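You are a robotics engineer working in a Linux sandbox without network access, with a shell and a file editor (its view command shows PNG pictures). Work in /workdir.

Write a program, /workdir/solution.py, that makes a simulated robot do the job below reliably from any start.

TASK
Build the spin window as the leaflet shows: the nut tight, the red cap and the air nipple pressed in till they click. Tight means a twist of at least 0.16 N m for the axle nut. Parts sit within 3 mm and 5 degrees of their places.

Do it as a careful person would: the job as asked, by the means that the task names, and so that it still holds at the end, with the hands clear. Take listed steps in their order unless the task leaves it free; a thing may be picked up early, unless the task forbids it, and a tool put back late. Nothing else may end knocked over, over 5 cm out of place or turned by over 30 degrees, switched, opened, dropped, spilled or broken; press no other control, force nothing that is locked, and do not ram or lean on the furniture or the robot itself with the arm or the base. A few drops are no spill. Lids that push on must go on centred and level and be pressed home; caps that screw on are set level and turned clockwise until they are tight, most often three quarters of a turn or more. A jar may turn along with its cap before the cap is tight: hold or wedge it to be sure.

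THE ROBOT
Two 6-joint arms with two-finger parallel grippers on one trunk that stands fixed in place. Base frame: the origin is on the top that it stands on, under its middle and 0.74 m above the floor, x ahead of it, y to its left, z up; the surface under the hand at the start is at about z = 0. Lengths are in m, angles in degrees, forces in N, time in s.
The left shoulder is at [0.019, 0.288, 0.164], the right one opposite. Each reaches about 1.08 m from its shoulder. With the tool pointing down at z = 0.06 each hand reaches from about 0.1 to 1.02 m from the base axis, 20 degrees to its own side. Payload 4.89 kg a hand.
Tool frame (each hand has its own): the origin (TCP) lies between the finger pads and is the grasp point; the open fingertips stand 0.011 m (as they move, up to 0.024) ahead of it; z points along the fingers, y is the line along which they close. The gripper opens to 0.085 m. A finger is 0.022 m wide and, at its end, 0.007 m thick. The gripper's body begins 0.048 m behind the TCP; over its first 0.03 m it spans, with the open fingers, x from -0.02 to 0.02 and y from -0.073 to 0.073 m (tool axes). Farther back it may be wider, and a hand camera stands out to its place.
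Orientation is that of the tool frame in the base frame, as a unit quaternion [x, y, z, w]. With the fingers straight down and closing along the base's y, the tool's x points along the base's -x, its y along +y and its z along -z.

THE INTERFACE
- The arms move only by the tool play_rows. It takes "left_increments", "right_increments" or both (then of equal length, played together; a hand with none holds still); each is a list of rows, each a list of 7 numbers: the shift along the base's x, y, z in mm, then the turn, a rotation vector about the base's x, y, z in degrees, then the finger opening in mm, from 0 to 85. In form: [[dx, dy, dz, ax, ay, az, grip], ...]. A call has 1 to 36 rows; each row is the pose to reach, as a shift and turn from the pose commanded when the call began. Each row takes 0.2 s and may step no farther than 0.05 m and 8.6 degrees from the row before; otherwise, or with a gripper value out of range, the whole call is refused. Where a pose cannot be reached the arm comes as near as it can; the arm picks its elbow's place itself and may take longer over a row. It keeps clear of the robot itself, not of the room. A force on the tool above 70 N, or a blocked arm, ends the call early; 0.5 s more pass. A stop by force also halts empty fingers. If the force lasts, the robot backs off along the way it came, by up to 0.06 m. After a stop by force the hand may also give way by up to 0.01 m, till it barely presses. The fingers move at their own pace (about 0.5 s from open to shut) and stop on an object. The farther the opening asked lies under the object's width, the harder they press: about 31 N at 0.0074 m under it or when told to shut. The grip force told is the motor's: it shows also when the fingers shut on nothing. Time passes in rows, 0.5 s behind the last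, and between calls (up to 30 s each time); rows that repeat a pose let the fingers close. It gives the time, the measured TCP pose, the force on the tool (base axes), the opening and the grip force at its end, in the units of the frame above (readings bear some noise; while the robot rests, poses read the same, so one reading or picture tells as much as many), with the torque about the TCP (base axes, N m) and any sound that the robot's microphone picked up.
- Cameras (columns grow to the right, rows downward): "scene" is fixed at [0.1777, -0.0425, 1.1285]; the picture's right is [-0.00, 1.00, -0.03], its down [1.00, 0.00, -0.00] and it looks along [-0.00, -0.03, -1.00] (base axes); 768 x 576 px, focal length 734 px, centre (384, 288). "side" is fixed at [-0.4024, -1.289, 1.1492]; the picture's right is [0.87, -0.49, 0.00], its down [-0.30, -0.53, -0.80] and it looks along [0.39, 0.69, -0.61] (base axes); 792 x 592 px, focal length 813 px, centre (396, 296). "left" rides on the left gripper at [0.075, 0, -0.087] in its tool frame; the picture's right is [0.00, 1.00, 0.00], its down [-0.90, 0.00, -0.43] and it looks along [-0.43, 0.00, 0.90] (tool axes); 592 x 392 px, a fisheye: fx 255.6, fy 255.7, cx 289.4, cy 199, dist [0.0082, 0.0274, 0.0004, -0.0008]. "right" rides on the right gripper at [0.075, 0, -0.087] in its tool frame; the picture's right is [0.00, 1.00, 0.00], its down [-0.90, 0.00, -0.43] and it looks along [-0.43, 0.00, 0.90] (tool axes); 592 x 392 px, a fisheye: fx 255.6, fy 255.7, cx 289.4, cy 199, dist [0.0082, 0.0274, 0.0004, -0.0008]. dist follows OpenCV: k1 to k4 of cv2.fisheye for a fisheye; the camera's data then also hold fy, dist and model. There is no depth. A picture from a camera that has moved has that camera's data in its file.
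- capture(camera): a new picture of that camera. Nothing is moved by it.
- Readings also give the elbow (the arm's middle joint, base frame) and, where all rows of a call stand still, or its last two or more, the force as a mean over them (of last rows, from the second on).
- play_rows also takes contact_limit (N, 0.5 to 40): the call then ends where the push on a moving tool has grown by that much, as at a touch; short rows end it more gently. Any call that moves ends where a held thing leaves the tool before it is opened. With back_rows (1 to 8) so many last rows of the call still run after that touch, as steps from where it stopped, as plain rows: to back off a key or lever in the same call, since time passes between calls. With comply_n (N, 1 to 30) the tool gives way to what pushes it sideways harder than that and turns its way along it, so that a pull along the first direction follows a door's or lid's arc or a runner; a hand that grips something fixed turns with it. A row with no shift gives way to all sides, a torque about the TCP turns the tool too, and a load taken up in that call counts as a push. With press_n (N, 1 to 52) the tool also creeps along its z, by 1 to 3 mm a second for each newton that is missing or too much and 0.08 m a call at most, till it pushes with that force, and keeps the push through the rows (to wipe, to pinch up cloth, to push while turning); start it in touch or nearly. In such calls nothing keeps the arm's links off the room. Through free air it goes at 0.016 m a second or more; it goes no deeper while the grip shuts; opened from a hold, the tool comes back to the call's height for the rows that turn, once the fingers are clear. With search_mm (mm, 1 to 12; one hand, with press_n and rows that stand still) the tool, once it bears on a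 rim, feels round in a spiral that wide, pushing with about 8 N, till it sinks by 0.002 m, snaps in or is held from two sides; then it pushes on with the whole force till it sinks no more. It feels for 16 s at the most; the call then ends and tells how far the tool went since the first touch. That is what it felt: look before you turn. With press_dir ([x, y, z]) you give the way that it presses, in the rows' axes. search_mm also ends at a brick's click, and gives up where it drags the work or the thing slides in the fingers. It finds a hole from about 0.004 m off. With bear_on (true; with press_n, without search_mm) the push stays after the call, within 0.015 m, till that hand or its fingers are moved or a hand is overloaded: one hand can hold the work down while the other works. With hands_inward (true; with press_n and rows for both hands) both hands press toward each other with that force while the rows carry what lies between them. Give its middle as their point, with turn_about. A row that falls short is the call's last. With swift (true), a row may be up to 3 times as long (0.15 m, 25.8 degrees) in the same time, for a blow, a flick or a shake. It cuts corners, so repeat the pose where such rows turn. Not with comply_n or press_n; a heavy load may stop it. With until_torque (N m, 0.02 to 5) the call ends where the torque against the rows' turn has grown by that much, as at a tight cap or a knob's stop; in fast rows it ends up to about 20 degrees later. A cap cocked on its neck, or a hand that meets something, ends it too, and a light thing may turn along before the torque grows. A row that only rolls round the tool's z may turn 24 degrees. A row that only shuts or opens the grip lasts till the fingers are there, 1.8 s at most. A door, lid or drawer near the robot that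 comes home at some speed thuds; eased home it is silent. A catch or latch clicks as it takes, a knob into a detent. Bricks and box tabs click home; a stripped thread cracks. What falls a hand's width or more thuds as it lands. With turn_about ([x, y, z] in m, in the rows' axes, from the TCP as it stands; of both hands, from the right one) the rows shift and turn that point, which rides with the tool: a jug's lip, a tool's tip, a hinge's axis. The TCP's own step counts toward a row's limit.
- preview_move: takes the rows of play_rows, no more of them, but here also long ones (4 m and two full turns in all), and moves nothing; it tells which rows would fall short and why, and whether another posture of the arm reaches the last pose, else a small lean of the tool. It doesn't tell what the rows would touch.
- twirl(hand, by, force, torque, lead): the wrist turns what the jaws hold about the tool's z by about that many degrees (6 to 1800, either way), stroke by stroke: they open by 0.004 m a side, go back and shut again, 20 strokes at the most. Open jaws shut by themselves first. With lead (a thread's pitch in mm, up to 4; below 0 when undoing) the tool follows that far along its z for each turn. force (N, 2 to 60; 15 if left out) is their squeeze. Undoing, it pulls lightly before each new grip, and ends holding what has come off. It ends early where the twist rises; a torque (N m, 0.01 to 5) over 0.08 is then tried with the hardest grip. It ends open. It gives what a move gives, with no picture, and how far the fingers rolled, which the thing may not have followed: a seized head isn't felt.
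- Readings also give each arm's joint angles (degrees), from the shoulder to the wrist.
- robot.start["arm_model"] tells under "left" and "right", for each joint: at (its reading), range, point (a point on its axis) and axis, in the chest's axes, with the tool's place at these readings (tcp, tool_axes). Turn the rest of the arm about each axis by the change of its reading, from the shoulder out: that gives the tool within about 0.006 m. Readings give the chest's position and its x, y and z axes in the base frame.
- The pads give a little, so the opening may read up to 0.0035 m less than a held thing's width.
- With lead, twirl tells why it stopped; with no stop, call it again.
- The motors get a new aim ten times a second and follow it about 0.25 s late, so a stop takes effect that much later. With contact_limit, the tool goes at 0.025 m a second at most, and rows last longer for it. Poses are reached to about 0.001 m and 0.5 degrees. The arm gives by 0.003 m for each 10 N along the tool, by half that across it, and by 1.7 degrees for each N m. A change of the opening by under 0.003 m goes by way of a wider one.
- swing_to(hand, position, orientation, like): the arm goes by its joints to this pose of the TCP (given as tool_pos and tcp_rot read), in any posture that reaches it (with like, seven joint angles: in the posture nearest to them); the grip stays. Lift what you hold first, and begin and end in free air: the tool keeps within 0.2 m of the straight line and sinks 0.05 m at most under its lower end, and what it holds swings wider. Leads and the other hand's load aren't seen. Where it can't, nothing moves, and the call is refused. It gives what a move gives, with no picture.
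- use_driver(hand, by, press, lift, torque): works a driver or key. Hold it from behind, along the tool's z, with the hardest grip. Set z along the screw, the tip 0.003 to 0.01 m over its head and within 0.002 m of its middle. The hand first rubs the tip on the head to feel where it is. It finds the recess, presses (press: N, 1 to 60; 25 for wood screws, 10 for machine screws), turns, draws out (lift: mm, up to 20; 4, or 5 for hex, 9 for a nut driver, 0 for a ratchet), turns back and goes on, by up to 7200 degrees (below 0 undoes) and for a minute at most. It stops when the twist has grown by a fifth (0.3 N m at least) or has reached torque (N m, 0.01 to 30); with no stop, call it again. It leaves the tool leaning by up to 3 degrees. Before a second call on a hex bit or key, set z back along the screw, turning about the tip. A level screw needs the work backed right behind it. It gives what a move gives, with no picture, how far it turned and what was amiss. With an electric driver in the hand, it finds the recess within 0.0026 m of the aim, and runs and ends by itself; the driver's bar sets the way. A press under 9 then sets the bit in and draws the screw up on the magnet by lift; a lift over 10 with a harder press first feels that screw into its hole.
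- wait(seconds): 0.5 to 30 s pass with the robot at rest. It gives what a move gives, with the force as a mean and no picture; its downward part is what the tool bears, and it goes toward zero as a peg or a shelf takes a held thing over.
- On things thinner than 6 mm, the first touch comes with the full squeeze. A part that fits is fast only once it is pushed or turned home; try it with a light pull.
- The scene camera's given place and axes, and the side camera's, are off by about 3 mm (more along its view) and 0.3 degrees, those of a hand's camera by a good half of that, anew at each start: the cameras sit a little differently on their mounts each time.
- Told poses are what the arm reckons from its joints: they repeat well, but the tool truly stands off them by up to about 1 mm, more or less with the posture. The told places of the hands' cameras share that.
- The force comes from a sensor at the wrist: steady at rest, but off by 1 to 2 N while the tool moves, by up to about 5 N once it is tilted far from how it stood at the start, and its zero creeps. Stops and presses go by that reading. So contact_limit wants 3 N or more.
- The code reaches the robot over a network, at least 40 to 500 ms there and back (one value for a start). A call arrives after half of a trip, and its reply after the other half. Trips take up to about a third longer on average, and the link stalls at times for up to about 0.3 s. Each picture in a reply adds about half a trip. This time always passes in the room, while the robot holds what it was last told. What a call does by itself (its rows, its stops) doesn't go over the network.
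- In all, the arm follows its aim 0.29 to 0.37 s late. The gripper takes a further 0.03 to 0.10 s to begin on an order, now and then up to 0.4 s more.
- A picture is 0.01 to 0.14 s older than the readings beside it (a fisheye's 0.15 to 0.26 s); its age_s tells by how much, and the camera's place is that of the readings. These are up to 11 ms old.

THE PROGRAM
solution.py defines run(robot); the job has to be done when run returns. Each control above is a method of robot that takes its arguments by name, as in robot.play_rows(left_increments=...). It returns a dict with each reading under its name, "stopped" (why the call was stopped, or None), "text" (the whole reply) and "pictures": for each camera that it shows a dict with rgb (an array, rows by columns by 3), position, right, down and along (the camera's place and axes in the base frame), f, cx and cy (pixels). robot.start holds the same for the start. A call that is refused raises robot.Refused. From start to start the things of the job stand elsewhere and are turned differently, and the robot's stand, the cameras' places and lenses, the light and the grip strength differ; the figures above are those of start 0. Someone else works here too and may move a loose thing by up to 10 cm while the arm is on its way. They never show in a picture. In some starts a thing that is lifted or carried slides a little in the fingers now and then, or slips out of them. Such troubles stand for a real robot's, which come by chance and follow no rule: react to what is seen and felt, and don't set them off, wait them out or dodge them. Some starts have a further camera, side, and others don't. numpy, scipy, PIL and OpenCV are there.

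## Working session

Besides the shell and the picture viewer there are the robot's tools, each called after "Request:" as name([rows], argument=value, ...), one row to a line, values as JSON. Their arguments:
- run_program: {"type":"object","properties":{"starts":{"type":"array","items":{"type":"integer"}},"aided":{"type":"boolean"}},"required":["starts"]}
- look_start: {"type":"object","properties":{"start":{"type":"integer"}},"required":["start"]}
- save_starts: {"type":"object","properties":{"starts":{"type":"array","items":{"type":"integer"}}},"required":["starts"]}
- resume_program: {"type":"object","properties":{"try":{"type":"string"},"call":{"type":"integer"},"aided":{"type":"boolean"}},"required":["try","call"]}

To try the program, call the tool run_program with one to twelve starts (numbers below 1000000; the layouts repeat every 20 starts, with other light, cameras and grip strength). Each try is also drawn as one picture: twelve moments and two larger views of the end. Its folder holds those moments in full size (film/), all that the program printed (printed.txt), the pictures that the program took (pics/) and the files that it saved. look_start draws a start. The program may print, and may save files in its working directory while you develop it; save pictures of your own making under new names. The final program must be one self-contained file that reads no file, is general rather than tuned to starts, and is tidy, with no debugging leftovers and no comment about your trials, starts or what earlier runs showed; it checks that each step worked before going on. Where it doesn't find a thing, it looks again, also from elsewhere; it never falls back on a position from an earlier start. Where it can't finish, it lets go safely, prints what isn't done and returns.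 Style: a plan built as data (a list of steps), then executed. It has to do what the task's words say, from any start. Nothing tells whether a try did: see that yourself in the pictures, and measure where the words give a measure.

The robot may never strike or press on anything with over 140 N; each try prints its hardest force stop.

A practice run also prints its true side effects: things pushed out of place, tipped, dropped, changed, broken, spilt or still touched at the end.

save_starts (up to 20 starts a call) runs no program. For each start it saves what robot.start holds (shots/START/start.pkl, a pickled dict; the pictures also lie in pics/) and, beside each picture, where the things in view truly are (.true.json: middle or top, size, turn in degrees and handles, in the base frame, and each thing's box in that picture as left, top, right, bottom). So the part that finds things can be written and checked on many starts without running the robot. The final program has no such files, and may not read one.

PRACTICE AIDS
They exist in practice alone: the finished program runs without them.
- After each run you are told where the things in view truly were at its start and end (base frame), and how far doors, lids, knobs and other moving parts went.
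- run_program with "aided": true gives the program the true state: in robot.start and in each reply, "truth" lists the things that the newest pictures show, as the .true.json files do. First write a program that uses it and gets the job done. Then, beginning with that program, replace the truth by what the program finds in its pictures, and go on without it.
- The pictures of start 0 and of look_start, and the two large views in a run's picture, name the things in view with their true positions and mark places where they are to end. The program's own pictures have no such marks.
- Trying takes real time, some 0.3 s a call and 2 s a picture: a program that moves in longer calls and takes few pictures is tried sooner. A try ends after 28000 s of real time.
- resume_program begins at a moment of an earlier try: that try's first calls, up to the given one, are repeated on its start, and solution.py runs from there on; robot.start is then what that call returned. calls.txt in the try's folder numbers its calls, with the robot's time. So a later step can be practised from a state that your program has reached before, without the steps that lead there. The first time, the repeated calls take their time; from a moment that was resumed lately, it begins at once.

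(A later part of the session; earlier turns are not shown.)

```bash
cd /workdir; cat src/e_bench.py src/f_pick.py
```

```text
# ---------------------------------------------------------------- knowing the bench

SWEEPS = {"right": [(0.35, -0.60), (0.35, -0.46), (0.30, -0.32), (0.38, -0.12), (0.28, 0.05), (0.18, -0.16)],
          "left": [(0.33, 0.54), (0.33, 0.40), (0.36, 0.26), (0.38, 0.08), (0.18, 0.0), (0.18, 0.18)]}
SWEEP_HEIGHT = 0.21
TRAVEL_HEIGHT = 0.14
MIDDLE = np.array([0.28, 0.0, 0.0])
FALLEN = 45
PLAINEST_FIRST = (RING, DISC, ROTOR, CAP, BEARING, SPACER, STATOR, NUT, NIPPLE)


def skyline(things, points, margin):
    return np.max([thing.skyline(points, margin) for thing in things], 0)


class Bench:
    """Works with one hand at a time, and keeps track of where the things are."""

    def __init__(self, robot):
        self.robot, self.arms = robot, Arms(robot)
        self.hand = "right"
        self.mounts = {hand: Pose(CAMERA_PLACE, CAMERA_AXES) for hand in HANDS}
        self.overview = []
        self.housing = None
        self.fixtures = []
        self.loose = []

    @property
    def tool(self):
        return self.arms.pose(self.hand)

    @property
    def built(self):
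        return riding(self.housing, self.fixtures)

    @property
    def work(self):
        return [self.housing, *self.built]

    @property
    def things(self):
        return [*CAMERA_STAND, *self.work, *self.loose]

    def use(self, hand):
        self.arms.take_turn(hand)
        self.hand = hand

    def way_to(self, poses, height):
        """The way to the first of the poses, if the arm can also go on through the others."""
        way = self.arms.route(self.hand, self.tool, poses[0], height)
        in_range = all(self.arms.in_range(self.hand, pose) for pose in poses)
        return way if in_range and self.arms.can_follow(self.hand, [*way, *poses[1:]]) else None

    def go(self, pose, height=TRAVEL_HEIGHT):
        """Goes to the pose if there is a way; tells whether there was."""
        way = self.way_to([pose], height)
        if way:
            self.arms.move(self.hand, *way)
        return bool(way)

    def look(self):
        self.arms.rest()
        picture = self.robot.capture(camera=self.hand)["pictures"][self.hand]
        return View(picture, self.tool.place, self.arms.gap(self.hand), self.mounts[self.hand])

    def look_round(self, place, height=TRAVEL_HEIGHT):
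        """Views of a place from three sides; where the hand cannot get over it, from nearer the middle."""
        views = []
        for yaw in INWARD[self.hand] * np.array([100.0, 10.0, -70.0]):
            over = Pose.down(at_height(place + 0.02 * heading(yaw), height), yaw)
            inward = unit(at_height(MIDDLE - place, 0))
            if any(self.go(self.arms.in_free_air(self.hand, over.shifted(inward * shift))) for shift in (0, 0.05)):
                views.append(self.look())
        return views

    def sweep(self, hand, yaw=90):
        """Views of the hand's half of the bench."""
        self.use(hand)
        self.arms.grip(hand, OPEN)
        poses = [Pose.down((*place, SWEEP_HEIGHT), yaw * INWARD[hand]) for place in SWEEPS[hand]]
        return [self.look() for pose in poses if self.go(pose, SWEEP_HEIGHT)]

    def calibrate(self, views):
        """Finds the housing, and from it how the camera sits on this hand."""
        for yaw in (30, 90, 60):
            housing = find_housing(views, [])
            if housing:
                views = self.look_round(housing.foot)
                self.housing = calibrated(housing, views) if len(views) > 1 else None
                if self.housing:
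                    return
            views = self.sweep(self.hand, yaw)
        raise Setback("the housing was not found")

    def survey(self, shapes):
        """Looks the whole bench over, and notes where the parts of these shapes stand."""
        self.arms.stand_back()
        for hand in ("right", "left"):
            views = self.sweep(hand)
            self.calibrate(views)
            self.overview += views
        for shape in sorted(shapes, key=PLAINEST_FIRST.index):
            part = self.find(shape, self.overview, steepest=20)
            self.loose += [part] if part else []

    def measure_housing(self, view, screens=()):
        """Notes where the housing stands now; gives how far that is from where it was thought."""
        before, screens = self.housing, [*self.built, *screens]
        housing = fitted(slid(before, [view], 0.003, screens), [view], ON_BENCH, screens)
        if not is_shown(housing, [view], screens):
            housing = (find_housing([view], self.fixtures)
                       or find_housing(self.look_round(before.foot, SWEEP_HEIGHT), self.fixtures))
        if housing is None:
            raise Setback("the housing was not found")
        self.housing = housing
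        return length(housing.pose.to_base(HOUSING.holes) - before.pose.to_base(HOUSING.holes)).max()

    def grounds(self, place):
        """The heights on which a part could rest at about this place, the likeliest first."""
        heights = skyline(self.work, np.r_[[place], place + box_points((-0.012, 0.012), (-0.012, 0.012), (0, 0))], 0)
        on_bench = [BOARD, PEDESTAL] if heights.min() == 0 else []
        lines = self.housing.pose.to_base([(0, 0, 0), HOUSING.port.middle])
        on_a_seat = np.arange(0.012, 0.09, 0.004) if level_distance(lines, place).min() < 0.02 else []
        return list(dict.fromkeys(np.round([*heights, *on_bench, *on_a_seat], 3)))

    def is_taken(self, place):
        """Whether one of the other loose parts is known to stand there."""
        return any(level_distance(place, part.middle) < min(part.shape.radius + 0.004, 0.03) for part in self.loose)

    def recognise(self, shape, place, views, steepest=180):
        """The part as the views show it near the place, unless that is a thing known already."""
        views = nearest_views(views, place, 4)
        near = [thing for thing in self.things if level_distance(thing.middle, place) < thing.shape.size + 0.05]
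        tilts = [tilt for tilt in shape.tilts if tilt <= steepest]
        part = recognised(shape, place, views, tilts, self.grounds(place), near) if views else None
        if part is None or self.is_taken(part.middle):
            return None
        is_twin = any(thing.shape is shape and length(part.middle - thing.middle) < 0.007 for thing in self.built)
        return None if is_twin else part

    def find(self, shape, views, steepest=180):
        """A part of this shape that the views show, or None. On the white housing any dark patch is tried."""
        deck = skyline(self.work, self.housing.pose.to_base([(0.04, 0, 0)]), 0)[0]
        own = shape.looks.colour
        for colour, ground in dict.fromkeys([(own, BOARD), (own, deck), ("dark", FLOOR), ("dark", deck)]):
            places = [place for place in hints(shape, colour, views, ground) if not self.is_taken(place)
                      and (ground == BOARD or self.housing.skyline(place[None], 0.01)[0])]
            parts = list(filter(None, (self.recognise(shape, place, views, steepest) for place in places[:6])))
            if parts:
                return best(parts)
        return None

    def search(self, shape, views=()):
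        """Looks for a part: in these views, then round the work, and then all over the bench."""
        tours = [lambda: views, lambda: self.look_round(self.housing.middle, SWEEP_HEIGHT)]
        tours += [partial(self.sweep, hand, yaw) for yaw in (90, 20) for hand in (self.hand, OTHER[self.hand])]
        for tour in tours:
            part = self.find(shape, tour())
            if part:
                return part
        raise Failure(f"the {shape.name} was not found")


# ---------------------------------------------------------------- picking parts up and putting them down

# How a part is held: its width there, the fingertips' height over its foot, and how far off its axis.
Grip = namedtuple("Grip", "width tip aside", defaults=[0.0])
SLACK = 0.016
SQUEEZE = 0.008
BITE = 0.005
SPOTS = [np.array([x, y, 0.0]) for x in np.arange(0.14, 0.35, 0.025) for y in np.arange(-0.25, 0.26, 0.025)]


def grasp_pose(part, grip, yaw, slant=0.0):
    """The tool round the part, turned by yaw about the part's axis and by slant about the closing line."""
    axes = tilted(part.axis) @ turn(UP * yaw) @ DOWN @ turn([0, slant, 0])
    height = grip.tip + BITE * (1 + abs(np.sin(np.radians(2 * slant))))
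    pose = Pose(part.foot + height * part.axis + grip.aside * axes[:, 1], axes).backed(fingertip(grip.width) - BITE)
    lowest = pose.to_base(np.concatenate(gripper_boxes(grip.width)[:2]))[:, 2].min()
    return pose.shifted(UP * max(0.0, part.bottom + MM - lowest))


def hover_pose(part, grasp):
    """The tool drawn back from the grasp till the fingertips are well over the part."""
    lowest = grasp.to_base(np.concatenate(gripper_boxes(0.02)[:2]))[:, 2].min()
    return grasp.backed((part.top + 0.016 - lowest) / -grasp.axes[2, 2])


def best_rest(slant):
    """The least tilt at which a part held at this slant can be put down; the camera limits the lean."""
    return next(tilt for tilt in (0, 90, -90, 180) if -35 <= wrap(slant - tilt) <= 70)


class Picker(Bench):
    """Adds picking up and putting down.

    part: the part being worked on, as it was last seen; held: that part in the tool's frame, if held.
    """
    part = held = None
    foiled = ()

    @property
    def carried(self):
        return Thing(self.held.shape, self.tool.carrying(self.held.pose))

    @property
    def slant(self):
        return np.degrees(np.arctan2(self.held.axis[0], -self.held.axis[2]))

    def crowding(self, points, views):
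        """A measure of how many of the points lie in known things, or where the views show no bare bench."""
        hits = np.array([points[:, 2] < skyline(self.things, points, margin) + 0.5 * MM for margin in (0, 0.005)])
        bare = [view.shows(points) * view.calm(points)
                * (view.paint("wood", points) + view.paint("board", points) * (points[:, 2] > BOARD)) for view in views]
        doubt = (1 - np.max(bare, 0)) * np.interp(points[:, 2], [0.03, 0.08, 0.15], [1.0, 0.1, 0.0])
        return 150 * hits[0].any() + 5 * hits.sum() + doubt.sum()

    def grasps(self, hand, grip):
        """The grasps (yaw and slant) that are in the hand's range, each with the cost of the work that it leaves."""
        part, costs = self.part, {}
        plumb = {part.tilt, -part.tilt} if part.tilt > FALLEN else {0.0}
        for slant in [wrap(angle + lean) for angle in plumb for lean in (0, -17, 17, -33, 33)]:
            for yaw in bearing(part.axis) + np.arange(0.0, 360, 15):
                grasp = grasp_pose(part, grip, yaw, slant)
                poses = (grasp, hover_pose(part, grasp)) if length(grasp.lean) < 36 else ()
                if poses and all(self.arms.in_range(hand, pose) for pose in poses):
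                    costs[yaw, slant] = 3 * min(abs(slant), 33) + abs(best_rest(slant)) + 60 * abs(grasp.axes[2, 1])
        return costs

    def ranked_hands(self, grip):
        def cost(hand):
            remoteness = length(self.part.middle - self.arms.base[hand]) + 0.35 * (hand != self.hand)
            return min(self.grasps(hand, grip).values(), default=999) + 30 * remoteness

        return sorted(HANDS, key=cost)

    def ranked_grasps(self, grip, views):
        """The grasps of the working hand, the roomiest and handiest first."""
        views = nearest_views(views + self.overview, self.part.middle, 6)
        costs = self.grasps(self.hand, grip)
        for choice in costs:
            grasp = grasp_pose(self.part, grip, *choice)
            costs[choice] += self.crowding(grasp.to_base(hand_points(grip.width + SLACK)), views)
            costs[choice] += abs(wrap(grasp.yaw - 20 * INWARD[self.hand])) / 25
            costs[choice] += sum(60 * (grasp.axes[:, 1] @ pose.axes[:, 1]) ** 2 for pose in self.foiled)
        return sorted(costs, key=costs.get)

    def update_part(self, views):
        """Notes how the part stands in the views; if it is no longer there, finds where it went."""
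        seen = self.recognise(self.part.shape, self.part.middle, views)
        self.part = seen or self.search(self.part.shape, views)
        if not seen:
            raise Setback(f"the {self.part.shape.name} was found elsewhere")

    def holds(self):
        return self.arms.gap(self.hand) > self.arms.opening[self.hand] + 0.002

    def check_hold(self, grip):
        if abs(self.arms.gap(self.hand) - grip.width) > 0.004:
            raise Setback(f"the {self.part.shape.name} is not in the fingers")

    def pick(self, grip, views):
        """Picks the part up, after a last look from just over it; tells whether the hand could get there."""
        self.arms.grip(self.hand, grip.width + SLACK)
        for choice in self.ranked_grasps(grip, views):
            grasp = grasp_pose(self.part, grip, *choice)
            way = self.way_to([hover_pose(self.part, grasp), grasp], TRAVEL_HEIGHT)
            if way:
                self.arms.move(self.hand, *way)
                before = self.part
                self.update_part([*views, self.look()])
                if length(self.part.axis - before.axis) > 0.3:
                    raise Setback(f"the {before.shape.name} looks different from near by")
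                self.take(grip, grasp_pose(self.part, grip, *choice))
                return True
        return False

    def take(self, grip, grasp):
        self.arms.move(self.hand, hover_pose(self.part, grasp).backed(-0.008))
        if self.arms.feel(self.hand, grasp) and length(self.tool.place - grasp.place) > 2.5 * MM:
            self.foiled = [*self.foiled, grasp]
            raise Setback(f"the fingers met something beside the {self.part.shape.name}")
        self.arms.grip(self.hand, grip.width - SQUEEZE)
        self.held = Thing(self.part.shape, self.tool.seeing(self.part.pose))
        self.check_hold(grip)
        way_out = UP if self.part.tilt > FALLEN else self.part.axis
        self.arms.move(self.hand, self.arms.within_reach(self.hand, self.tool.shifted(0.025 * way_out)), step=0.012)
        self.check_hold(grip)

    def measure_held(self, view):
        """Notes how the part sits in the fingers now."""
        part, (x, y, z) = self.carried, view.tool.axes.T
        firm = fitted(part, [view], (2, 0.5, 0.15, 0.2, 0.2, 0.2), axes=view.tool.axes)
        guesses = [slid(part.moved(0, tilt * y), [view], 0.008, ways=np.array([x, z])) for tilt in (0, -7, 7, -15, 15)]
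        loose = fitted(best(guesses), [view], (3, 0.5, 3, 1, 5, 1), axes=view.tool.axes)
        self.dev_held(part, firm, loose, view)  # dev
        part = loose if loose.match - firm.match > 0.03 + 15 * length(loose.middle - firm.middle) else firm
        if not is_shown(part, [view], leniency=0.6):
            raise Setback(f"the {part.shape.name} is not seen in the fingers")
        self.held = Thing(part.shape, view.tool.seeing(part.pose))

    def release(self):
        """Opens the fingers a little, and draws them straight up off the part."""
        self.part, self.held = self.carried, None
        self.arms.grip(self.hand, self.arms.gap(self.hand) + 0.008)
        clear = self.tool.raised(max(self.part.top + 0.05, 0.11))
        self.arms.move(self.hand, self.arms.within_reach(self.hand, clear), step=0.02)

    def put_down(self):
        """Sets the held part on a free spot of the bench, upright if the hand can lean that far."""
        lean = wrap(self.slant - best_rest(self.slant))
        axes = turn(UP * 90 * INWARD[self.hand]) @ DOWN @ turn([0, lean, 0])
        room = np.concatenate([circle(radius, MM, 0.01)[0] for radius in np.linspace(0, self.held.shape.size + 0.04, 7)])

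        def pose_at(spot):
            return Pose(Thing.resting(self.held.shape, spot, axes @ self.held.axis, 0).foot - axes @ self.held.foot, axes)

        def cost(spot):
            points = np.r_[spot + room, pose_at(spot).to_base(hand_points(self.arms.gap(self.hand) + 0.008))]
            return self.crowding(points, self.overview) + 50 * level_distance(spot, self.tool.place)

        spots = [spot for spot in SPOTS if self.arms.in_range(self.hand, Pose.down(spot - 0.05 * UP, 0))]
        for pose in map(pose_at, sorted(spots, key=cost)):
            way = self.way_to([pose.shifted(0.025 * UP), pose], TRAVEL_HEIGHT + 0.02)
            if way:
                self.arms.move(self.hand, *way, step=0.03)
                self.arms.feel(self.hand, pose.shifted(-0.004 * UP), step=0.003)
                return self.release()
        raise Failure(f"there is no room to put the {self.held.shape.name} down")
```

```bash
cd /workdir; cat src/g_build.py src/h_plan.py src/dev_rec.py src/dev_run.py src/dev_drop.py my/vis.py my/sub.py
```

```text
# ---------------------------------------------------------------- fitting the parts

PITCH = 0.0015
TIGHT = 0.25
STROKE = 300
ATTEMPTS = 10


class Builder(Picker):
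    """Adds the ways to fit a part, and the check that it sits."""

    def seating_pose(self, step, yaw):
        """The tool's pose at which the held part is on its seat."""
        axes = turn(UP * yaw) @ DOWN
        axes = turn(swing(axes @ self.held.axis, UP)) @ axes
        return Pose(self.housing.pose.to_base(step.seat) - axes @ self.held.foot, axes)

    def over_seat(self, step, height, yaw=None):
        """The tool's pose at which the held part hangs over its seat, its foot at this height."""
        return self.seating_pose(step, self.tool.yaw if yaw is None else yaw).shifted(UP * (height - step.seat[2]))

    def off_line(self, step, part):
        """How far the part's edges are from being centred and level over the seat."""
        aside = level_distance(part.foot, self.housing.pose.to_base(step.seat))
        return aside + length(part.axis - UP) * part.shape.radius

    def carry(self, step):
        """Carries the part to over its seat, clear of the work."""
        clear = skyline(self.work, self.housing.foot[None], 0.1)[0] + 0.014

        def cost(yaw):
            points = self.seating_pose(step, yaw).to_base(hand_points(step.grip.width + SLACK))
            hits = (points[:, 2] < skyline(self.things, points, 0.004)).sum()
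            return 5 * hits + abs(wrap(yaw - 45 * INWARD[self.hand])) / 20 + abs(wrap(yaw - self.tool.yaw)) / 25

        for yaw in sorted(np.arange(-180.0, 180, 15), key=cost):
            poses = [self.over_seat(step, clear, yaw), self.seating_pose(step, yaw)]
            way = self.way_to(poses, poses[0].place[2])
            if way:
                return self.arms.move(self.hand, *way, step=0.03)
        raise Setback(f"the hand cannot reach the seat of the {step.shape.name}")

    def correction(self, step):
        """Looks at the part and the work; gives how far the part is off its line."""
        view = self.look()
        self.check_hold(step.grip)
        self.measure_held(view)
        self.measure_housing(view, [self.carried])
        return self.off_line(step, self.carried)

    def line_up(self, step):
        """Brings the part to just over the mouth of its seat."""
        for _ in range(3):
            self.carry(step)
            if self.correction(step) > 0.006:
                continue
            self.arms.move(self.hand, self.over_seat(step, self.carried.foot[2] - 0.005))
            touched = self.arms.feel(self.hand, self.over_seat(step, step.mouth + 0.007), step=0.005)
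            if not touched and self.correction(step) < 0.003:
                return self.arms.feel(self.hand, self.over_seat(step, step.mouth + 0.002))
        raise Setback(f"the {step.shape.name} could not be lined up")

    def lower(self, step):
        """Lowers the part as far as it goes by itself; feels for the way in where it catches."""
        self.line_up(step)
        self.arms.feel(self.hand, self.over_seat(step, step.stop - MM))
        for width in (2.5, 4.0):
            if not step.is_reached(self.carried) and self.holds():
                self.arms.press(self.hand, 8, search_mm=width)
            if not step.is_reached(self.carried):
                self.arms.feel(self.hand, self.tool.shifted(UP * (step.stop - MM - self.carried.foot[2])))
        self.check_hold(step.grip)
        if not step.is_reached(self.carried):
            raise Setback(f"the {step.shape.name} did not go in")

    def is_placed(self, step, part):
        """Whether the part is in its place, but for being fastened."""
        return self.off_line(step, part) < 0.005 and step.is_reached(part)

    def place(self, step):
        """Gets the part into its place, with the hand that suits best, unless it is there already."""
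        for hand in self.ranked_hands(step.grip):
            self.use(hand)
            self.arms.grip(hand, OPEN)
            views = self.look_round(self.part.middle)
            self.update_part(views)
            if self.is_placed(step, self.part) and (step.fasten or self.sits(step, self.part)):
                return None
            if self.pick(step.grip, views):
                if abs(self.slant) > 25:
                    raise Setback(f"the {step.shape.name} has to be stood up and taken anew")
                self.lower(step)
                return self.release()
        raise Setback(f"no hand can reach the {step.shape.name}")

    def go_over_seat(self, step, height):
        seat = at_height(self.housing.pose.to_base(step.seat), height)
        yaws = [self.tool.yaw, 45 * INWARD[self.hand], 90 * INWARD[self.hand]]
        near = level_distance(self.tool.place, seat) < 0.07 and self.tool.place[2] > height - 0.03
        if near and self.arms.can_follow(self.hand, [Pose.down(seat, yaws[0])]):
            self.arms.move(self.hand, Pose.down(seat, yaws[0]))
        elif not any(self.go(Pose.down(seat, yaw)) for yaw in yaws):
            raise Setback(f"the hand cannot reach the seat of the {step.shape.name}")

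    def grip_nut(self, step, height, roll, squeeze):
        """Takes the nut anew, with the tool on the axle's line and the wrist wound back."""
        arms, hand = self.arms, self.hand
        arms.grip(hand, step.grip.width + SLACK)
        self.held = None
        if self.measure_housing(self.look(), riding(self.housing, [step.fixture])) > 0.005:
            raise Setback("the housing has moved")
        nut = Thing.resting(step.shape, self.housing.foot, UP, height)
        arms.wind(hand, grasp_pose(nut, step.grip, arms.pan(hand, Pose.down(nut.foot, 0)) + roll))
        arms.grip(hand, step.grip.width - squeeze)
        self.held = Thing(step.shape, self.tool.seeing(nut.pose))
        self.check_hold(step.grip)

    def tighten(self):
        """Turns on in small steps; tells whether the twist has reached what counts as tight."""
        for _ in range(12):
            self.arms.play(self.hand, [self.arms.row(self.hand, vector=-angle * UP) for angle in (1.5, 3, 3)])
            if self.arms.twist(self.hand) > TIGHT:
                return True
        return False

    def screw_tight(self, step):
        """Runs the nut down stroke by stroke till it bears, and tightens it."""
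        self.go_over_seat(step, TRAVEL_HEIGHT)
        height = step.stop
        for _ in range(14):
            self.grip_nut(step, height, STROKE / 2, 0.005)
            height = max(step.seat[2], height - PITCH * STROKE / 360)
            if self.arms.screw(self.hand, STROKE, 0.12):
                self.grip_nut(step, height, 0, 0.012)
                if self.tighten():
                    return self.release()
        raise Setback("the nut did not get tight")

    def press_home(self, step):
        """Presses on the part with shut fingers, harder each time, till it is heard to click in."""
        if self.arms.heard_snap():
            return
        top = step.seat[2] + step.shape.height + fingertip(0)
        self.go_over_seat(step, top + 0.025)
        self.arms.grip(self.hand, 0)
        self.arms.feel(self.hand, Pose(at_height(self.tool.place, top - MM), self.tool.axes), step=0.003)
        for force in (7, 10, 14, 19, 25):
            if not self.arms.heard_snap():
                self.arms.press(self.hand, force)
        self.arms.move(self.hand, self.tool.raised(top + 0.03), step=0.015)
        if not self.arms.heard_snap():
            raise Setback(f"the {step.shape.name} did not click in")

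    def sits(self, step, part):
        return length(part.foot - self.housing.pose.to_base(step.seat)) < 0.0025 and part.tilt < 5

    def check_seat(self, step):
        """Looks whether the part sits on its seat."""
        self.go_over_seat(step, max(self.tool.place[2], 0.11))
        self.arms.grip(self.hand, OPEN)
        view = self.look()
        self.measure_housing(view, riding(self.housing, [step.fixture]))
        wanted = riding(self.housing, [step.fixture])[0]
        part = fitted(wanted, [view], (0.3, 0.3, 3, 3, 3, 0.1), self.work)
        self.dev_seat(wanted, part, view, self.work)  # dev
        if not (is_shown(part, [view], self.work, 0.7) and self.sits(step, part)):
            raise Setback(f"the {step.shape.name} is not seen on its seat")

    def let_go(self, step):
        """Frees the hand without dropping anything."""
        if self.held and self.holds() and not self.is_placed(step, self.carried):
            self.put_down()
        elif self.held:
            self.release()

    def do(self, step):
        """Carries out a step of the plan; after a setback it looks how things stand and goes on from there."""
        self.part = next((part for part in self.loose if part.shape is step.shape), None) or self.search(step.shape)
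        self.loose = [part for part in self.loose if part is not self.part]
        self.arms.sounds, self.foiled = [], []
        for _ in range(ATTEMPTS):
            try:
                self.let_go(step)
                self.place(step)
                if step.fasten:
                    step.fasten(self, step)
                self.check_seat(step)
                return self.fixtures.append(step.fixture)
            except Setback as setback:
                print(f"Trying again, as {setback}.")
        raise Failure(f"the {step.shape.name} could not be fitted")

    def withdraw(self, step):
        """Lets go of what the hand may still hold, and lifts it clear."""
        self.let_go(step)
        self.arms.move(self.hand, self.arms.within_reach(self.hand, self.tool.raised(TRAVEL_HEIGHT)))
        self.arms.grip(self.hand, OPEN)
        self.go(self.arms.circling(self.hand, 0), SWEEP_HEIGHT)


# ---------------------------------------------------------------- the plan

@dataclass
class Step:
    """One part and how it is fitted. Places and heights are those of its foot, in the housing's frame.

    seat: where it ends; mouth: where its fit begins; stop: how far down the fingers take it;
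    fasten: what gets it home from there, if its weight does not.
    """
    shape: Turned
    grip: Grip
    seat: tuple
    mouth: float
    stop: float
    fasten: Callable = None

    @property
    def fixture(self):
        return Thing(self.shape, ORIGIN.shifted(self.seat))

    def is_reached(self, part):
        return part.foot[2] < self.stop + 0.0025


PLAN = [
    Step(STATOR, Grip(0.045, 0.005), seat=(0, 0, 0.012), mouth=0.028, stop=0.012),
    Step(BEARING, Grip(0.028, 0.001), seat=(0, 0, 0.028), mouth=0.056, stop=0.028),
    Step(SPACER, Grip(0.018, 0.002), seat=(0, 0, 0.036), mouth=0.056, stop=0.036),
    Step(BEARING, Grip(0.028, 0.001), seat=(0, 0, 0.048), mouth=0.056, stop=0.048),
    Step(ROTOR, Grip(0.042, 0.028), seat=(0, 0, 0.013), mouth=0.039, stop=0.013),
    Step(DISC, Grip(0.044, 0.0075), seat=(0, 0, 0.0587), mouth=0.068, stop=0.0587),
    Step(NUT, Grip(0.0295, 0.021), seat=(0, 0, 0.056), mouth=0.072, stop=0.064, fasten=Builder.screw_tight),
    Step(CAP, Grip(0.036, 0.003), seat=(0, 0, 0.077), mouth=0.088, stop=0.0775, fasten=Builder.press_home),
    Step(RING, Grip(0.0128, 0.016, aside=0.0606), seat=(0, 0, 0.042), mouth=0.056, stop=0.0515),
    Step(NIPPLE, Grip(0.0145, 0.017), seat=(0.094, 0, 0.020), mouth=0.034, stop=0.025, fasten=Builder.press_home),
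]


def run(robot):
    builder, steps = Builder(robot), list(PLAN)
    try:
        builder.survey([step.shape for step in steps])
        while steps:
            builder.do(steps[0])
            steps.pop(0)
    except Failure as failure:
        print(f"Stopping, as {failure}.")
    try:
        builder.withdraw(steps[0] if steps else PLAN[-1])
    except Failure as failure:
        print(f"The hand may not be clear, as {failure}.")
    print("Not done: " + ", ".join(step.shape.name for step in steps) if steps else "The spin window is built.")

# ---- dev: recording proxy
import pickle, time, builtins, traceback
_T0 = time.time()
TRACED = 'survey calibrate search find measure_housing look_round update_part pick take release carry correction line_up lower place check_seat do put_down tighten withdraw go_over_seat'.split()
def log(*a):
    with open('log.txt', 'a') as f: builtins.print(*a, file=f)
class Rec:
    def __init__(s, robot):
        s._r = robot; s.Refused = robot.Refused; s.start = dict(robot.start); s.n = 0
        if 'arm_model' not in s.start:
            s.start['arm_model'] = {'left': {'point': [[0.06, 0.42, 0]]}, 'right': {'point': [[0.06, -0.42, 0]]}}
        s.last = None; s.hs = []; s.tag = ''; s.truth = None; s.builder = None; s.seen = {}
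    def state(s, h):
        b = s.builder
        if b is None or h not in HANDS: return None
        f = lambda t: None if t is None else (t.shape.name, t.pose.place, t.pose.axes)
        return dict(mount=(b.mounts[h].place, b.mounts[h].axes), held=f(b.held), housing=f(b.housing), fixtures=[f(t) for t in b.fixtures], loose=[f(t) for t in b.loose])
    def __getattr__(s, name):
        def call(**kw):
            s.n += 1
            try: r = getattr(s._r, name)(**kw)
            except s.Refused as e:
                log(f'  #{s.n} {name} REFUSED {e}'); raise
            if name == 'capture':
                h = kw['camera']; c = r['pictures'][h]; s.truth = r.get('truth')
                d = {k: v for k, v in c.items() if k != 'rgb'}
                d['png'] = cv2.imencode('.png', c['rgb'])[1]
                with open('views.pkl', 'ab') as f: pickle.dump(dict(n=s.n, hand=h, pic=d, reading=s.last, tag=s.tag, truth=r.get('truth'), state=s.state(h)), f)
                log(f'  #{s.n} capture {h}')
                for t in r.get('truth') or []:
                    k = (t['name'], tuple(t['centre']), t.get('tilt'))
                    if k not in s.seen and 'foot_top_z' in t: s.seen[k] = 1; log('      TRUE', t['name'], (np.array(t['centre']) * 1000).round().tolist(), t['foot_top_z'], 'tilt', t['tilt'], 'yaw', t['yaw'])
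            elif name == 'preview_move':
                log(f'  #{s.n} preview', r['text'][:60], r['text'].partition('(')[2][:70])
            else:
                s.last = {k: v for k, v in r.items() if k.startswith(('left_', 'right_'))}
                hs = [h for h in HANDS if h + '_increments' in kw or kw.get('hand') == h] or s.hs
                s.hs = hs
                extra = [l.split('; the commanded')[0].replace('the force on the tool changed by as much as was asked', 'touch') for l in r['text'].split('\n') if not l.startswith(('clock', 'left_', 'right_', 'chest', 'left joints', 'right joints'))]
                opts = {k: v for k, v in kw.items() if not k.endswith('increments') and k != 'seconds'}
                for h in hs:
                    rows = kw.get(h + '_increments')
                    log(f"  #{s.n} t={r['clock']} {name[:4]} {h[0]}", f'{len(rows)}x{np.round(rows[-1], 1).tolist()}' if rows else '', opts or '', '->', (np.array(r[h + '_tool_pos']) * 1000).round(1).tolist(),
                        'F', r[h + '_force'], 'Tz', r[h + '_wrist_torque'][2], 'g', round(r[h + '_finger_gap'] * 1000, 1), r[h + '_finger_force'], *extra)
            return r
        return call

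np.set_printoptions(precision=2, suppress=True, linewidth=200)
def desc(t): return f'{t.shape.name} foot {t.foot*1000} tilt {t.tilt:.1f} m {t.match:.2f}' if isinstance(t, Thing) else (t.shape.name if isinstance(t, Step) else (t.name if isinstance(t, Turned) else ('%.4f' % t if isinstance(t, float) else (str(t) if isinstance(t, (bool, np.bool_, str)) else ''))))
def _held(self, part, firm, loose, view):
    f = lambda t: f'{view.tool.to_own(t.foot)*1000} {np.degrees(view.tool.axes.T @ t.axis)[:2]} m {t.match:.2f}'
    log('    HELD', part.shape.name, 'was', f(part), 'firm', f(firm), 'loose', f(loose), 'col %.2f' % colour_share(firm, [view]))
def _seat(self, wanted, part, view, screens):
    log('    SEAT', part.shape.name, (part.foot - wanted.foot) * 1000, 'tilt %.1f m %.2f col %.2f' % (part.tilt, part.match, colour_share(part, [view], screens)))
def dev_seen(level, askew, views, screens):
    log('      SEEN', len(views), desc(level), 'c %.2f |' % colour_share(level, views, screens), desc(askew).partition('foot')[2], 'c %.2f' % colour_share(askew, views, screens))
Builder.dev_held = _held; Builder.dev_seat = _seat
_stack = []
def _trace(name):
    f = getattr(Builder, name)
    def g(self, *a, **k):
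        _stack.append(name); self.robot.tag = '/'.join(_stack); self.robot.builder = self
        log(' ' * len(_stack) + '>' + name, *map(desc, a))
        try: r = f(self, *a, **k)
        except Exception as e:
            log(' ' * len(_stack) + '!' + name, repr(e)); raise
        finally:
            _stack.pop(); self.robot.tag = '/'.join(_stack)
        d = desc(r[0] if isinstance(r, tuple) else r)
        if d: log(' ' * len(_stack) + ' <' + name, d, desc(self.housing) if name == 'measure_housing' else '')
        if name == 'update_part': log(' ' * len(_stack) + ' <update_part', desc(self.part))
        if name == 'survey': log('\n'.join(map(desc, self.loose)))
        return r
    setattr(Builder, name, g)
for _n in TRACED:
    if hasattr(Builder, _n): _trace(_n)
def print(*a): builtins.print(*a); log('PRINT', *a)
_run = run
def run(robot):
    robot = Rec(robot)
    try: _run(robot)
    except Exception: log(traceback.format_exc()); builtins.print(traceback.format_exc()[-400:])
    log('real', time.time() - _T0, 'cpu', time.process_time())

# ---- dev: lets go of parts on purpose, to practise the recovery
_carry0 = Builder.carry; _dropped = set()
def _carry(self, step):
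    k = next(i for i, s in enumerate(PLAN) if s is step)
    if k in DROPS and k not in _dropped:
        _dropped.add(k); rng = np.random.default_rng([k, int(self.robot.start['pictures']['left']['f'] * 1000)])
        clear = skyline(self.work, self.housing.foot[None], 0.1)[0] + 0.014
        goal = self.over_seat(step, clear, 45 * INWARD[self.hand])
        way = self.arms.route(self.hand, self.tool, goal, goal.place[2])[:rng.choice([1, 3, 5, 6, 7, 8, 9])]
        self.arms.move(self.hand, *way, step=0.03)
        o = self.arms.opening[self.hand]; self.arms.grip(self.hand, o + 0.014); self.arms.grip(self.hand, o)
        log('PRINT DROPPED', desc(self.carried)); self.check_hold(step.grip)
    return _carry0(self, step)
Builder.carry = _carry
_do0 = Builder.do
def _do(self, step):
    try: _do0(self, step)
    except Failure as e:
        print('GAVE UP', e); self.let_go(step)
Builder.do = _do
import sys,os; sys.path.insert(0,'/workdir/my')
os.environ['OMP_NUM_THREADS']='1'; os.environ['OPENBLAS_NUM_THREADS']='1'
import glob,time,pickle
for f in sorted(glob.glob('/workdir/src/[a-h]_*.py')): exec(compile(open(f).read(),f,'exec'))
from data import *
from cam import grid,save
from truth import truth
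np.set_printoptions(precision=2,suppress=True,linewidth=200)
SH={s.name:s for s in (STATOR,BEARING,SPACER,ROTOR,DISC,NUT,CAP,RING,NIPPLE)}
def mkviews(d):
    mounts={h:Pose(CAMERA_PLACE.copy(),CAMERA_AXES.copy()) for h in HANDS}; out=[]
    for r in records(d):
        h=r['hand']
        if h not in HANDS: continue
        v=View(r['pic'],r['reading'][h+'_tool_pos'],r['reading'][h+'_finger_gap'],mounts[h]); v.tag=r['tag']; v.hand=h; v.truth=r['truth']; v.n=r['n']; out.append(v)
    return out
def true_housing(ts):
    t=[t for t in ts if t['name']=='window housing'][0]; R=turn(UP*t['yaw'])
    return Thing(HOUSING,Pose(at_height(np.array(t['centre'])-R@HOUSING.middle,0),R))
def calib(V):
    out={}
    for h in HANDS:
        vs=[v for v in V if v.hand==h and v.tag=='calib']
        H=true_housing(vs[-1].truth); vs=[v for v in vs if length(true_housing(v.truth).foot-H.foot)<0.003]
        out[h]=(calibrated(H,vs),H,vs)
    return out
def draw(v,things,n=260,half=None,screens=(),centre=None):
    t=things[0]; m=t.middle if centre is None else centre
    c=v.pixels(m); half=half or t.shape.size*1.25/v.pixel_size(m); k=n/2/half
    im=cv2.warpAffine(v.picture['rgb'],np.array([[k,0,n/2-k*c[0]],[0,k,n/2-k*c[1]]]),(n,n),flags=cv2.INTER_CUBIC)
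    for t,col in zip(things,[(0,255,0),(255,0,255),(0,255,255)]*9):
        for p in (v.outline(t,screens).pixels-c)*k+n/2: cv2.circle(im,(int(round(p[0])),int(round(p[1]))),1 if n>300 else 0,col,-1)
    return im
def cviews(d):
    V=mkviews(d); M=pickle.load(open('/workdir/my/mounts.pkl','rb'))[d]
    for v in V: v.mount.place,v.mount.axes=M[v.hand]
    return V
def true_thing(t):
    s=SH[t['name']]; T=Thing(s,Pose(np.array(t['centre'])-s.middle,np.eye(3))); T.t=t; return T
def nearest_true(v,name):
    ts=[t for t in v.truth if t['name']==name]
    return true_thing(min(ts,key=lambda t:length(np.array(t['centre'])-v.tool.place))) if ts else None
def crop(v,m,size,n=260):
    c=v.pixels(m); half=size/v.pixel_size(m); k=n/2/half
    return cv2.warpAffine(v.picture['rgb'],np.array([[k,0,n/2-k*c[0]],[0,k,n/2-k*c[1]]]),(n,n),flags=cv2.INTER_CUBIC)
SH['window housing']=HOUSING
def gt(d):
    out=[]
    for n,p,a,m,ns in pickle.load(open('/workdir/my/gt.pkl','rb'))[d]:
        T=Thing(SH[n],Pose(p,a),m); T.ns=ns; out.append(T)
    return out
def rviews(d,pick=lambda r:True):
    out=[]
    mk=lambda t:None if t is None else Thing(SH[t[0]],Pose(t[1],t[2]))
    for r in records(d if d.startswith('/') else '/workdir/runs/'+d):
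        h=r['hand']
        if h not in HANDS or not pick(r): continue
        s=r['state']; v=View(r['pic'],r['reading'][h+'_tool_pos'],r['reading'][h+'_finger_gap'],Pose(*s['mount'])); v.tag=r['tag']; v.hand=h; v.truth=r['truth']; v.n=r['n']; v.gap=r['reading'][h+'_finger_gap']
        v.held=mk(s['held']); v.housing=mk(s['housing']); v.fixtures=[mk(t) for t in s['fixtures']]; v.loose=[mk(t) for t in s['loose']]
        v.carried=v.held and Thing(v.held.shape,v.tool.carrying(v.held.pose)); out.append(v)
    return out
def masked(v):
    e=cv2.morphologyEx(v.clear,cv2.MORPH_GRADIENT,np.ones((2,2)))>0; v.picture['rgb']=v.picture['rgb'].copy(); v.picture['rgb'][e]=(255,0,255); return v

def desc(t): return t and f'{t.shape.name[-6:]} mid {(t.middle*1000).round(1)} tilt {t.tilt:.0f} m {t.match:.2f}'
SEEN=[]
def dev_seen(level,askew,views,screens): SEEN.append((level,askew,colour_share(level,views,screens),colour_share(askew,views,screens)))
def bench(v):
    B=Builder.__new__(Builder); B.housing,B.fixtures,B.loose=v.housing,list(v.fixtures),list(v.loose); B.hand=v.hand; return B
def sub(p,a,b):
    p='/workdir/src/'+p; s=open(p).read(); assert a in s,(p,a); open(p,'w').write(s.replace(a,b))
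def between(p,a,b,new):
    p='/workdir/src/'+p; s=open(p).read(); i=s.index(a); j=s.index(b,i) if b else len(s); open(p,'w').write(s[:i]+new+s[j:])
```

```bash
cd /workdir; ls runs/013_start62; for s in 62 68 72 60; do echo == $s; grep -n -B14 -A1 "left the tool" runs/013_start$s/log.txt | cut -c1-220 | head -34; done
```

```text
calls.txt
film
film.png
log.txt
pics
printed.txt
solution.py
views.pkl
== 62
484-  #248 capture left
485-    >update_part 
486-      SEEN 4 rotor foot [322.16 265.63   7.85] tilt 0.0 m 0.77 c 0.53 |  [322.23 265.58   7.56] tilt 0.1 m 0.77 c 0.53
487-    <update_part rotor foot [322.16 265.63   7.85] tilt 0.0 m 0.77
488-    >take  
489-  #249 t=359.9 play l 1x[-0.0, -0.2, -8.5, 0.3, 0.3, 0.2, 58.0]  -> [322.3, 265.9, 95.1] F [-0.1, -1.1, 0.0] Tz -0.01 g 58.0 0.1
490-  #250 t=362.9 play l 11x[-0.1, -0.3, -36.8, -0.2, -0.3, 0.1, 58.0] {'contact_limit': 4.0} -> [322.1, 265.6, 58.2] F [0.0, -0.1, -0.1] Tz -0.01 g 58.0 0.0
491-  #251 t=364.9 play l 2x[0.0, 0.0, 0.0, 0.0, 0.0, 0.0, 34.0]  -> [322.1, 265.6, 58.3] F [-0.1, -0.2, -0.3] Tz -0.02 g 40.8 16.6
492-  #252 t=366.6 play l 4x[-0.0, 0.0, 25.0, -0.0, 0.0, -0.0, 34.0]  -> [322.0, 265.6, 83.3] F [-0.6, -0.5, -1.6] Tz -0.01 g 40.8 16.2
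493-   <pick True 
494-   >lower rotor
495-    >line_up rotor
496-     >carry rotor
497-  #253 preview every row is in reach 
498:  #254 t=369.9 play l 13x[-112.4, -284.0, 53.2, 0.0, 0.0, 41.0, 34.0]  -> [236.2, 50.1, 136.5] F [-0.4, -0.7, 0.2] Tz -0.01 g 33.5 0.1 stopped in row 12 (left hand): the held thing left the tool
499:     !carry Setback('the left arm was stopped (stopped in row 12 (left hand): the held thing left the tool; the commanded pose is now the measured one)')
500:    !line_up Setback('the left arm was stopped (stopped in row 12 (left hand): the held thing left the tool; the commanded pose is now the measured one)')
501:   !lower Setback('the left arm was stopped (stopped in row 12 (left hand): the held thing left the tool; the commanded pose is now the measured one)')
502:  !place Setback('the left arm was stopped (stopped in row 12 (left hand): the held thing left the tool; the commanded pose is now the measured one)')
503:PRINT Trying again, as the left arm was stopped (stopped in row 12 (left hand): the held thing left the tool; the commanded pose is now the measured one).
504-  >release
--
561-  #288 t=422.4 play l 18x[10.3, 34.9, -55.4, -0.0, 0.1, -0.2, 58.0] {'contact_limit': 4.0} -> [296.7, 104.0, 45.4] F [-1.1, -0.3, 0.5] Tz -0.07 g 58.0 0.1
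562-  #289 t=423.9 play l 2x[0.0, 0.0, 0.0, 0.0, 0.0, 0.0, 34.0]  -> [296.7, 103.9, 45.4] F [-1.0, -0.6, 0.5] Tz -0.06 g 42.1 21.6
563-  #290 t=425.5 play l 4x[-0.0, 0.0, 25.0, -0.0, 0.0, -0.0, 34.0]  -> [296.3, 103.7, 69.9] F [-0.1, -0.6, -0.8] Tz -0.01 g 42.1 22.2
564-   <pick True 
565-  !place Setback('the rotor has to be stood up and taken anew')
566-PRINT Trying again, as the rotor has to be stood up and taken anew.
567-  >put_down
568-  #291 preview left hand would fall short: row 28, 29, 30, 31, 32, 33, 34 ( row 28: the arm would meet the other arm; short by 0.016 m and 8.0 deg
569-  #292 preview left hand would fall short: row 28, 29, 30, 31, 32, 33, 34 ( row 28: the arm would meet the other arm; short by 0.008 m and 4.0 deg
570-  #293 preview left hand would fall short: row 27, 28, 29, 30, 31, 32, 33,  row 27: the arm would meet the other arm; short by 0.01 m and 5.0 degr
571-  #294 preview left hand would fall short: row 30, 31, 32, 33, 34 (row 30:  row 30: the arm would meet the other arm; short by 0.014 m and 3.0 deg
572-  #295 preview left hand would fall short: row 29, 30, 31, 32, 33, 34 (row  row 29: joint 3 at its end (1 is at the shoulder); short by 0.015 m an
== 68
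515-  #278 capture right
516-    >update_part 
517-      SEEN 4 rotor foot [140.06 298.94   7.96] tilt 0.0 m 0.54 c 0.67 |  [141.59 296.09   4.09] tilt 9.8 m 0.75 c 0.69
518-    <update_part rotor foot [141.59 296.09   4.09] tilt 9.8 m 0.75
519-    >take  
520-  #279 t=357.8 play r 1x[-0.6, 1.5, -7.5, 0.1, -0.1, 0.1, 58.0]  -> [141.7, 294.9, 94.1] F [0.4, 0.0, -0.4] Tz 0.01 g 58.1 0.1 head pan, tilt: [-2.3, 67.3]
521-  #280 t=360.8 play r 11x[-1.8, 4.7, -37.4, 0.1, -0.1, 0.1, 58.0] {'contact_limit': 4.0} -> [139.6, 300.1, 56.8] F [0.1, -0.2, -0.6] Tz 0.02 g 58.1 0.0 head pan, tilt: [-2.3, 67.3]
522-  #281 t=362.1 play r 2x[0.0, 0.0, 0.0, 0.0, 0.0, 0.0, 34.0]  -> [139.7, 300.1, 57.0] F [-0.3, -0.4, -0.7] Tz 0.0 g 40.8 26.3 head pan, tilt: [-2.3, 67.3]
523-  #282 t=363.6 play r 4x[-1.8, 3.8, 24.6, -0.0, -0.0, -0.0, 34.0]  -> [138.0, 304.3, 81.3] F [0.1, 0.0, -1.7] Tz 0.0 g 40.8 26.5 head pan, tilt: [-2.3, 67.3]
524-   <pick True 
525-   >lower rotor
526-    >line_up rotor
527-     >carry rotor
528-  #283 preview every row is in reach 
529:  #284 t=366.8 play r 15x[93.1, -337.9, 57.6, 10.4, -1.7, -69.5, 34.0]  -> [202.3, 70.6, 138.8] F [-0.2, 0.5, -0.4] Tz 0.0 g 33.7 0.1 head pan, tilt: [-2.3, 67.3] stopped in row 13 (right hand): the held thing left t
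530:     !carry Setback('the right arm was stopped (stopped in row 13 (right hand): the held thing left the tool; the commanded pose is now the measured one)')
531:    !line_up Setback('the right arm was stopped (stopped in row 13 (right hand): the held thing left the tool; the commanded pose is now the measured one)')
532:   !lower Setback('the right arm was stopped (stopped in row 13 (right hand): the held thing left the tool; the commanded pose is now the measured one)')
533:  !place Setback('the right arm was stopped (stopped in row 13 (right hand): the held thing left the tool; the commanded pose is now the measured one)')
534:PRINT Trying again, as the right arm was stopped (stopped in row 13 (right hand): the held thing left the tool; the commanded pose is now the measured one).
535-  >release
== 72
494-  #255 capture left
495-    >update_part 
496-      SEEN 4 rotor foot [413.78 378.29   8.02] tilt 0.0 m 0.48 c 0.81 |  [410.71 374.54   6.11] tilt 13.5 m 0.76 c 0.85
497-    <update_part rotor foot [410.71 374.54   6.11] tilt 13.5 m 0.76
498-    >take  
499-  #256 t=394.7 play l 1x[-1.0, -1.4, -8.1, -0.1, 0.3, -0.1, 58.0]  -> [424.6, 391.1, 97.3] F [-0.5, 0.5, 0.5] Tz 0.01 g 58.0 0.0
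500-  #257 t=398.0 play l 12x[-6.4, -7.5, -42.1, 0.3, 0.0, 0.3, 58.0] {'contact_limit': 4.0} -> [418.4, 384.0, 54.5] F [-1.0, 0.5, -0.2] Tz 0.02 g 58.0 0.1
501-  #258 t=399.5 play l 2x[0.0, 0.0, 0.0, 0.0, 0.0, 0.0, 34.0]  -> [418.6, 384.0, 54.8] F [-0.1, 0.3, -0.3] Tz -0.02 g 41.3 33.5
502-  #259 t=401.2 play l 4x[3.7, 4.5, 24.3, 0.0, -0.0, -0.0, 34.0]  -> [421.8, 388.5, 79.0] F [-0.3, 0.0, -1.5] Tz -0.04 g 41.3 33.6
503-   <pick True 
504-   >lower rotor
505-    >line_up rotor
506-     >carry rotor
507-  #260 preview every row is in reach 
508:  #261 t=404.4 play l 17x[-91.4, -340.1, 57.2, 0.7, -15.1, -95.3, 34.0]  -> [370.4, 196.7, 136.4] F [-0.3, 0.2, 0.0] Tz -0.03 g 34.0 0.0 stopped in row 13 (left hand): the held thing left the tool
509:     !carry Setback('the left arm was stopped (stopped in row 13 (left hand): the held thing left the tool; the commanded pose is now the measured one)')
510:    !line_up Setback('the left arm was stopped (stopped in row 13 (left hand): the held thing left the tool; the commanded pose is now the measured one)')
511:   !lower Setback('the left arm was stopped (stopped in row 13 (left hand): the held thing left the tool; the commanded pose is now the measured one)')
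512:  !place Setback('the left arm was stopped (stopped in row 13 (left hand): the held thing left the tool; the commanded pose is now the measured one)')
513:PRINT Trying again, as the left arm was stopped (stopped in row 13 (left hand): the held thing left the tool; the commanded pose is now the measured one).
514-  >release
== 60
778-  #400 capture right
779-    >update_part 
780-      SEEN 4 axle nut foot [ 171.92 -213.91    0.01] tilt 0.0 m 0.15 c 0.56 |  [ 194.79 -227.1    17.41] tilt 76.0 m 0.58 c 0.72
781-    <update_part axle nut foot [ 194.79 -227.1    17.41] tilt 76.0 m 0.58
782-    >take  
783-  #401 t=599.5 play r 1x[1.1, -0.9, -7.1, 0.1, -0.3, 0.3, 45.5]  -> [156.1, -204.9, 73.3] F [0.2, -0.6, 0.4] Tz -0.02 g 46.0 0.1
784-  #402 t=602.4 play r 10x[8.3, -4.6, -30.5, 0.1, -0.3, -0.2, 45.5] {'contact_limit': 4.0} -> [163.6, -209.1, 44.7] F [0.0, -1.1, 0.3] Tz 0.01 g 46.0 0.0
785-  #403 t=604.5 play r 2x[0.0, 0.0, 0.0, 0.0, 0.0, 0.0, 21.5]  -> [163.6, -209.0, 44.8] F [0.1, -0.8, 0.8] Tz 0.01 g 28.8 35.7
786-  #404 t=606.2 play r 4x[-0.0, -0.0, 25.0, 0.0, 0.0, -0.0, 21.5]  -> [163.6, -209.1, 69.1] F [0.1, -0.3, -0.7] Tz -0.03 g 28.8 35.2
787-   <pick True 
788-  !place Setback('the axle nut has to be stood up and taken anew')
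789-PRINT Trying again, as the axle nut has to be stood up and taken anew.
790-  >put_down
791-  #405 preview every row is in reach 
792:  #406 t=609.9 play r 29x[-23.7, 302.0, -2.5, -44.9, 77.4, 99.4, 21.5]  -> [161.5, -180.0, 160.2] F [-0.2, -0.3, 0.5] Tz -0.02 g 21.2 0.0 stopped in row 8 (right hand): the held thing left the tool
793:  !put_down Setback('the right arm was stopped (stopped in row 8 (right hand): the held thing left the tool; the commanded pose is now the measured one)')
794:PRINT Trying again, as the right arm was stopped (stopped in row 8 (right hand): the held thing left the tool; the commanded pose is now the measured one).
795-  >release
--
1270-  #689 capture right
1271-    >update_part 
1272-      SEEN 4 guard ring foot [ 242.33 -449.95    8.01] tilt 0.0 m 0.79 c 0.88 |  [ 242.32 -449.94    7.98] tilt 0.2 m 0.79 c 0.88
1273-    <update_part guard ring foot [ 242.33 -449.95    8.01] tilt 0.0 m 0.79
1274-    >take  
1275-  #690 t=1064.1 play r 1x[0.1, -0.5, -8.2, 0.2, 0.0, 0.0, 28.8]  -> [302.3, -442.8, 63.9] F [0.1, 0.1, 0.5] Tz 0.01 g 29.1 0.0
1276-  #691 t=1066.0 play r 5x[0.1, 0.6, -15.3, 0.0, 0.0, 0.0, 28.8] {'contact_limit': 4.0} -> [302.6, -442.3, 48.9] F [-0.1, 0.1, 0.2] Tz -0.01 g 29.1 0.0
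1277-  #692 t=1067.4 play r 2x[0.0, 0.0, 0.0, 0.0, 0.0, 0.0, 4.8]  -> [302.6, -442.2, 49.0] F [0.1, 0.1, 0.4] Tz -0.02 g 13.2 28.4
1278-  #693 t=1069.1 play r 4x[0.0, -0.0, 25.0, 0.0, 0.0, 0.0, 4.8]  -> [302.7, -442.0, 73.6] F [-0.2, 0.2, -1.6] Tz -0.04 g 13.2 28.5
1279-   <pick True 
1280-   >lower guard ring
1281-    >line_up guard ring
1282-     >carry guard ring
1283-  #694 preview every row is in reach 
1284:  #695 t=1073.8 play r 20x[-54.3, 455.5, 76.4, -0.1, -0.1, 127.6, 4.8]  -> [256.3, -65.3, 150.2] F [-0.1, -0.1, 0.1] Tz 0.0 g 4.4 0.1 stopped in row 19 (right hand): the held thing left the tool
```

```bash
cd /workdir; grep -c "left the tool" runs/*/log.txt
```

```text
runs/005_start23/log.txt:0
runs/006_start3/log.txt:0
runs/007_start3/log.txt:0
runs/008_start3/log.txt:0
runs/009_start26/log.txt:0
runs/009_start38/log.txt:0
runs/010_start20/log.txt:0
runs/010_start21/log.txt:0
runs/010_start22/log.txt:0
runs/010_start24/log.txt:0
runs/010_start25/log.txt:0
runs/010_start27/log.txt:0
runs/010_start28/log.txt:0
runs/010_start30/log.txt:0
runs/010_start32/log.txt:0
runs/010_start33/log.txt:0
runs/011_start41/log.txt:0
runs/011_start43/log.txt:0
runs/012_start40/log.txt:0
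runs/012_start42/log.txt:0
runs/012_start44/log.txt:0
runs/012_start45/log.txt:0
runs/012_start46/log.txt:0
runs/012_start47/log.txt:0
runs/012_start48/log.txt:0
runs/012_start49/log.txt:0
runs/012_start50/log.txt:0
runs/012_start51/log.txt:0
runs/012_start52/log.txt:0
runs/012_start58/log.txt:0
runs/013_start60/log.txt:9
runs/013_start62/log.txt:9
runs/013_start65/log.txt:0
runs/013_start68/log.txt:6
runs/013_start70/log.txt:0
runs/013_start72/log.txt:6
```

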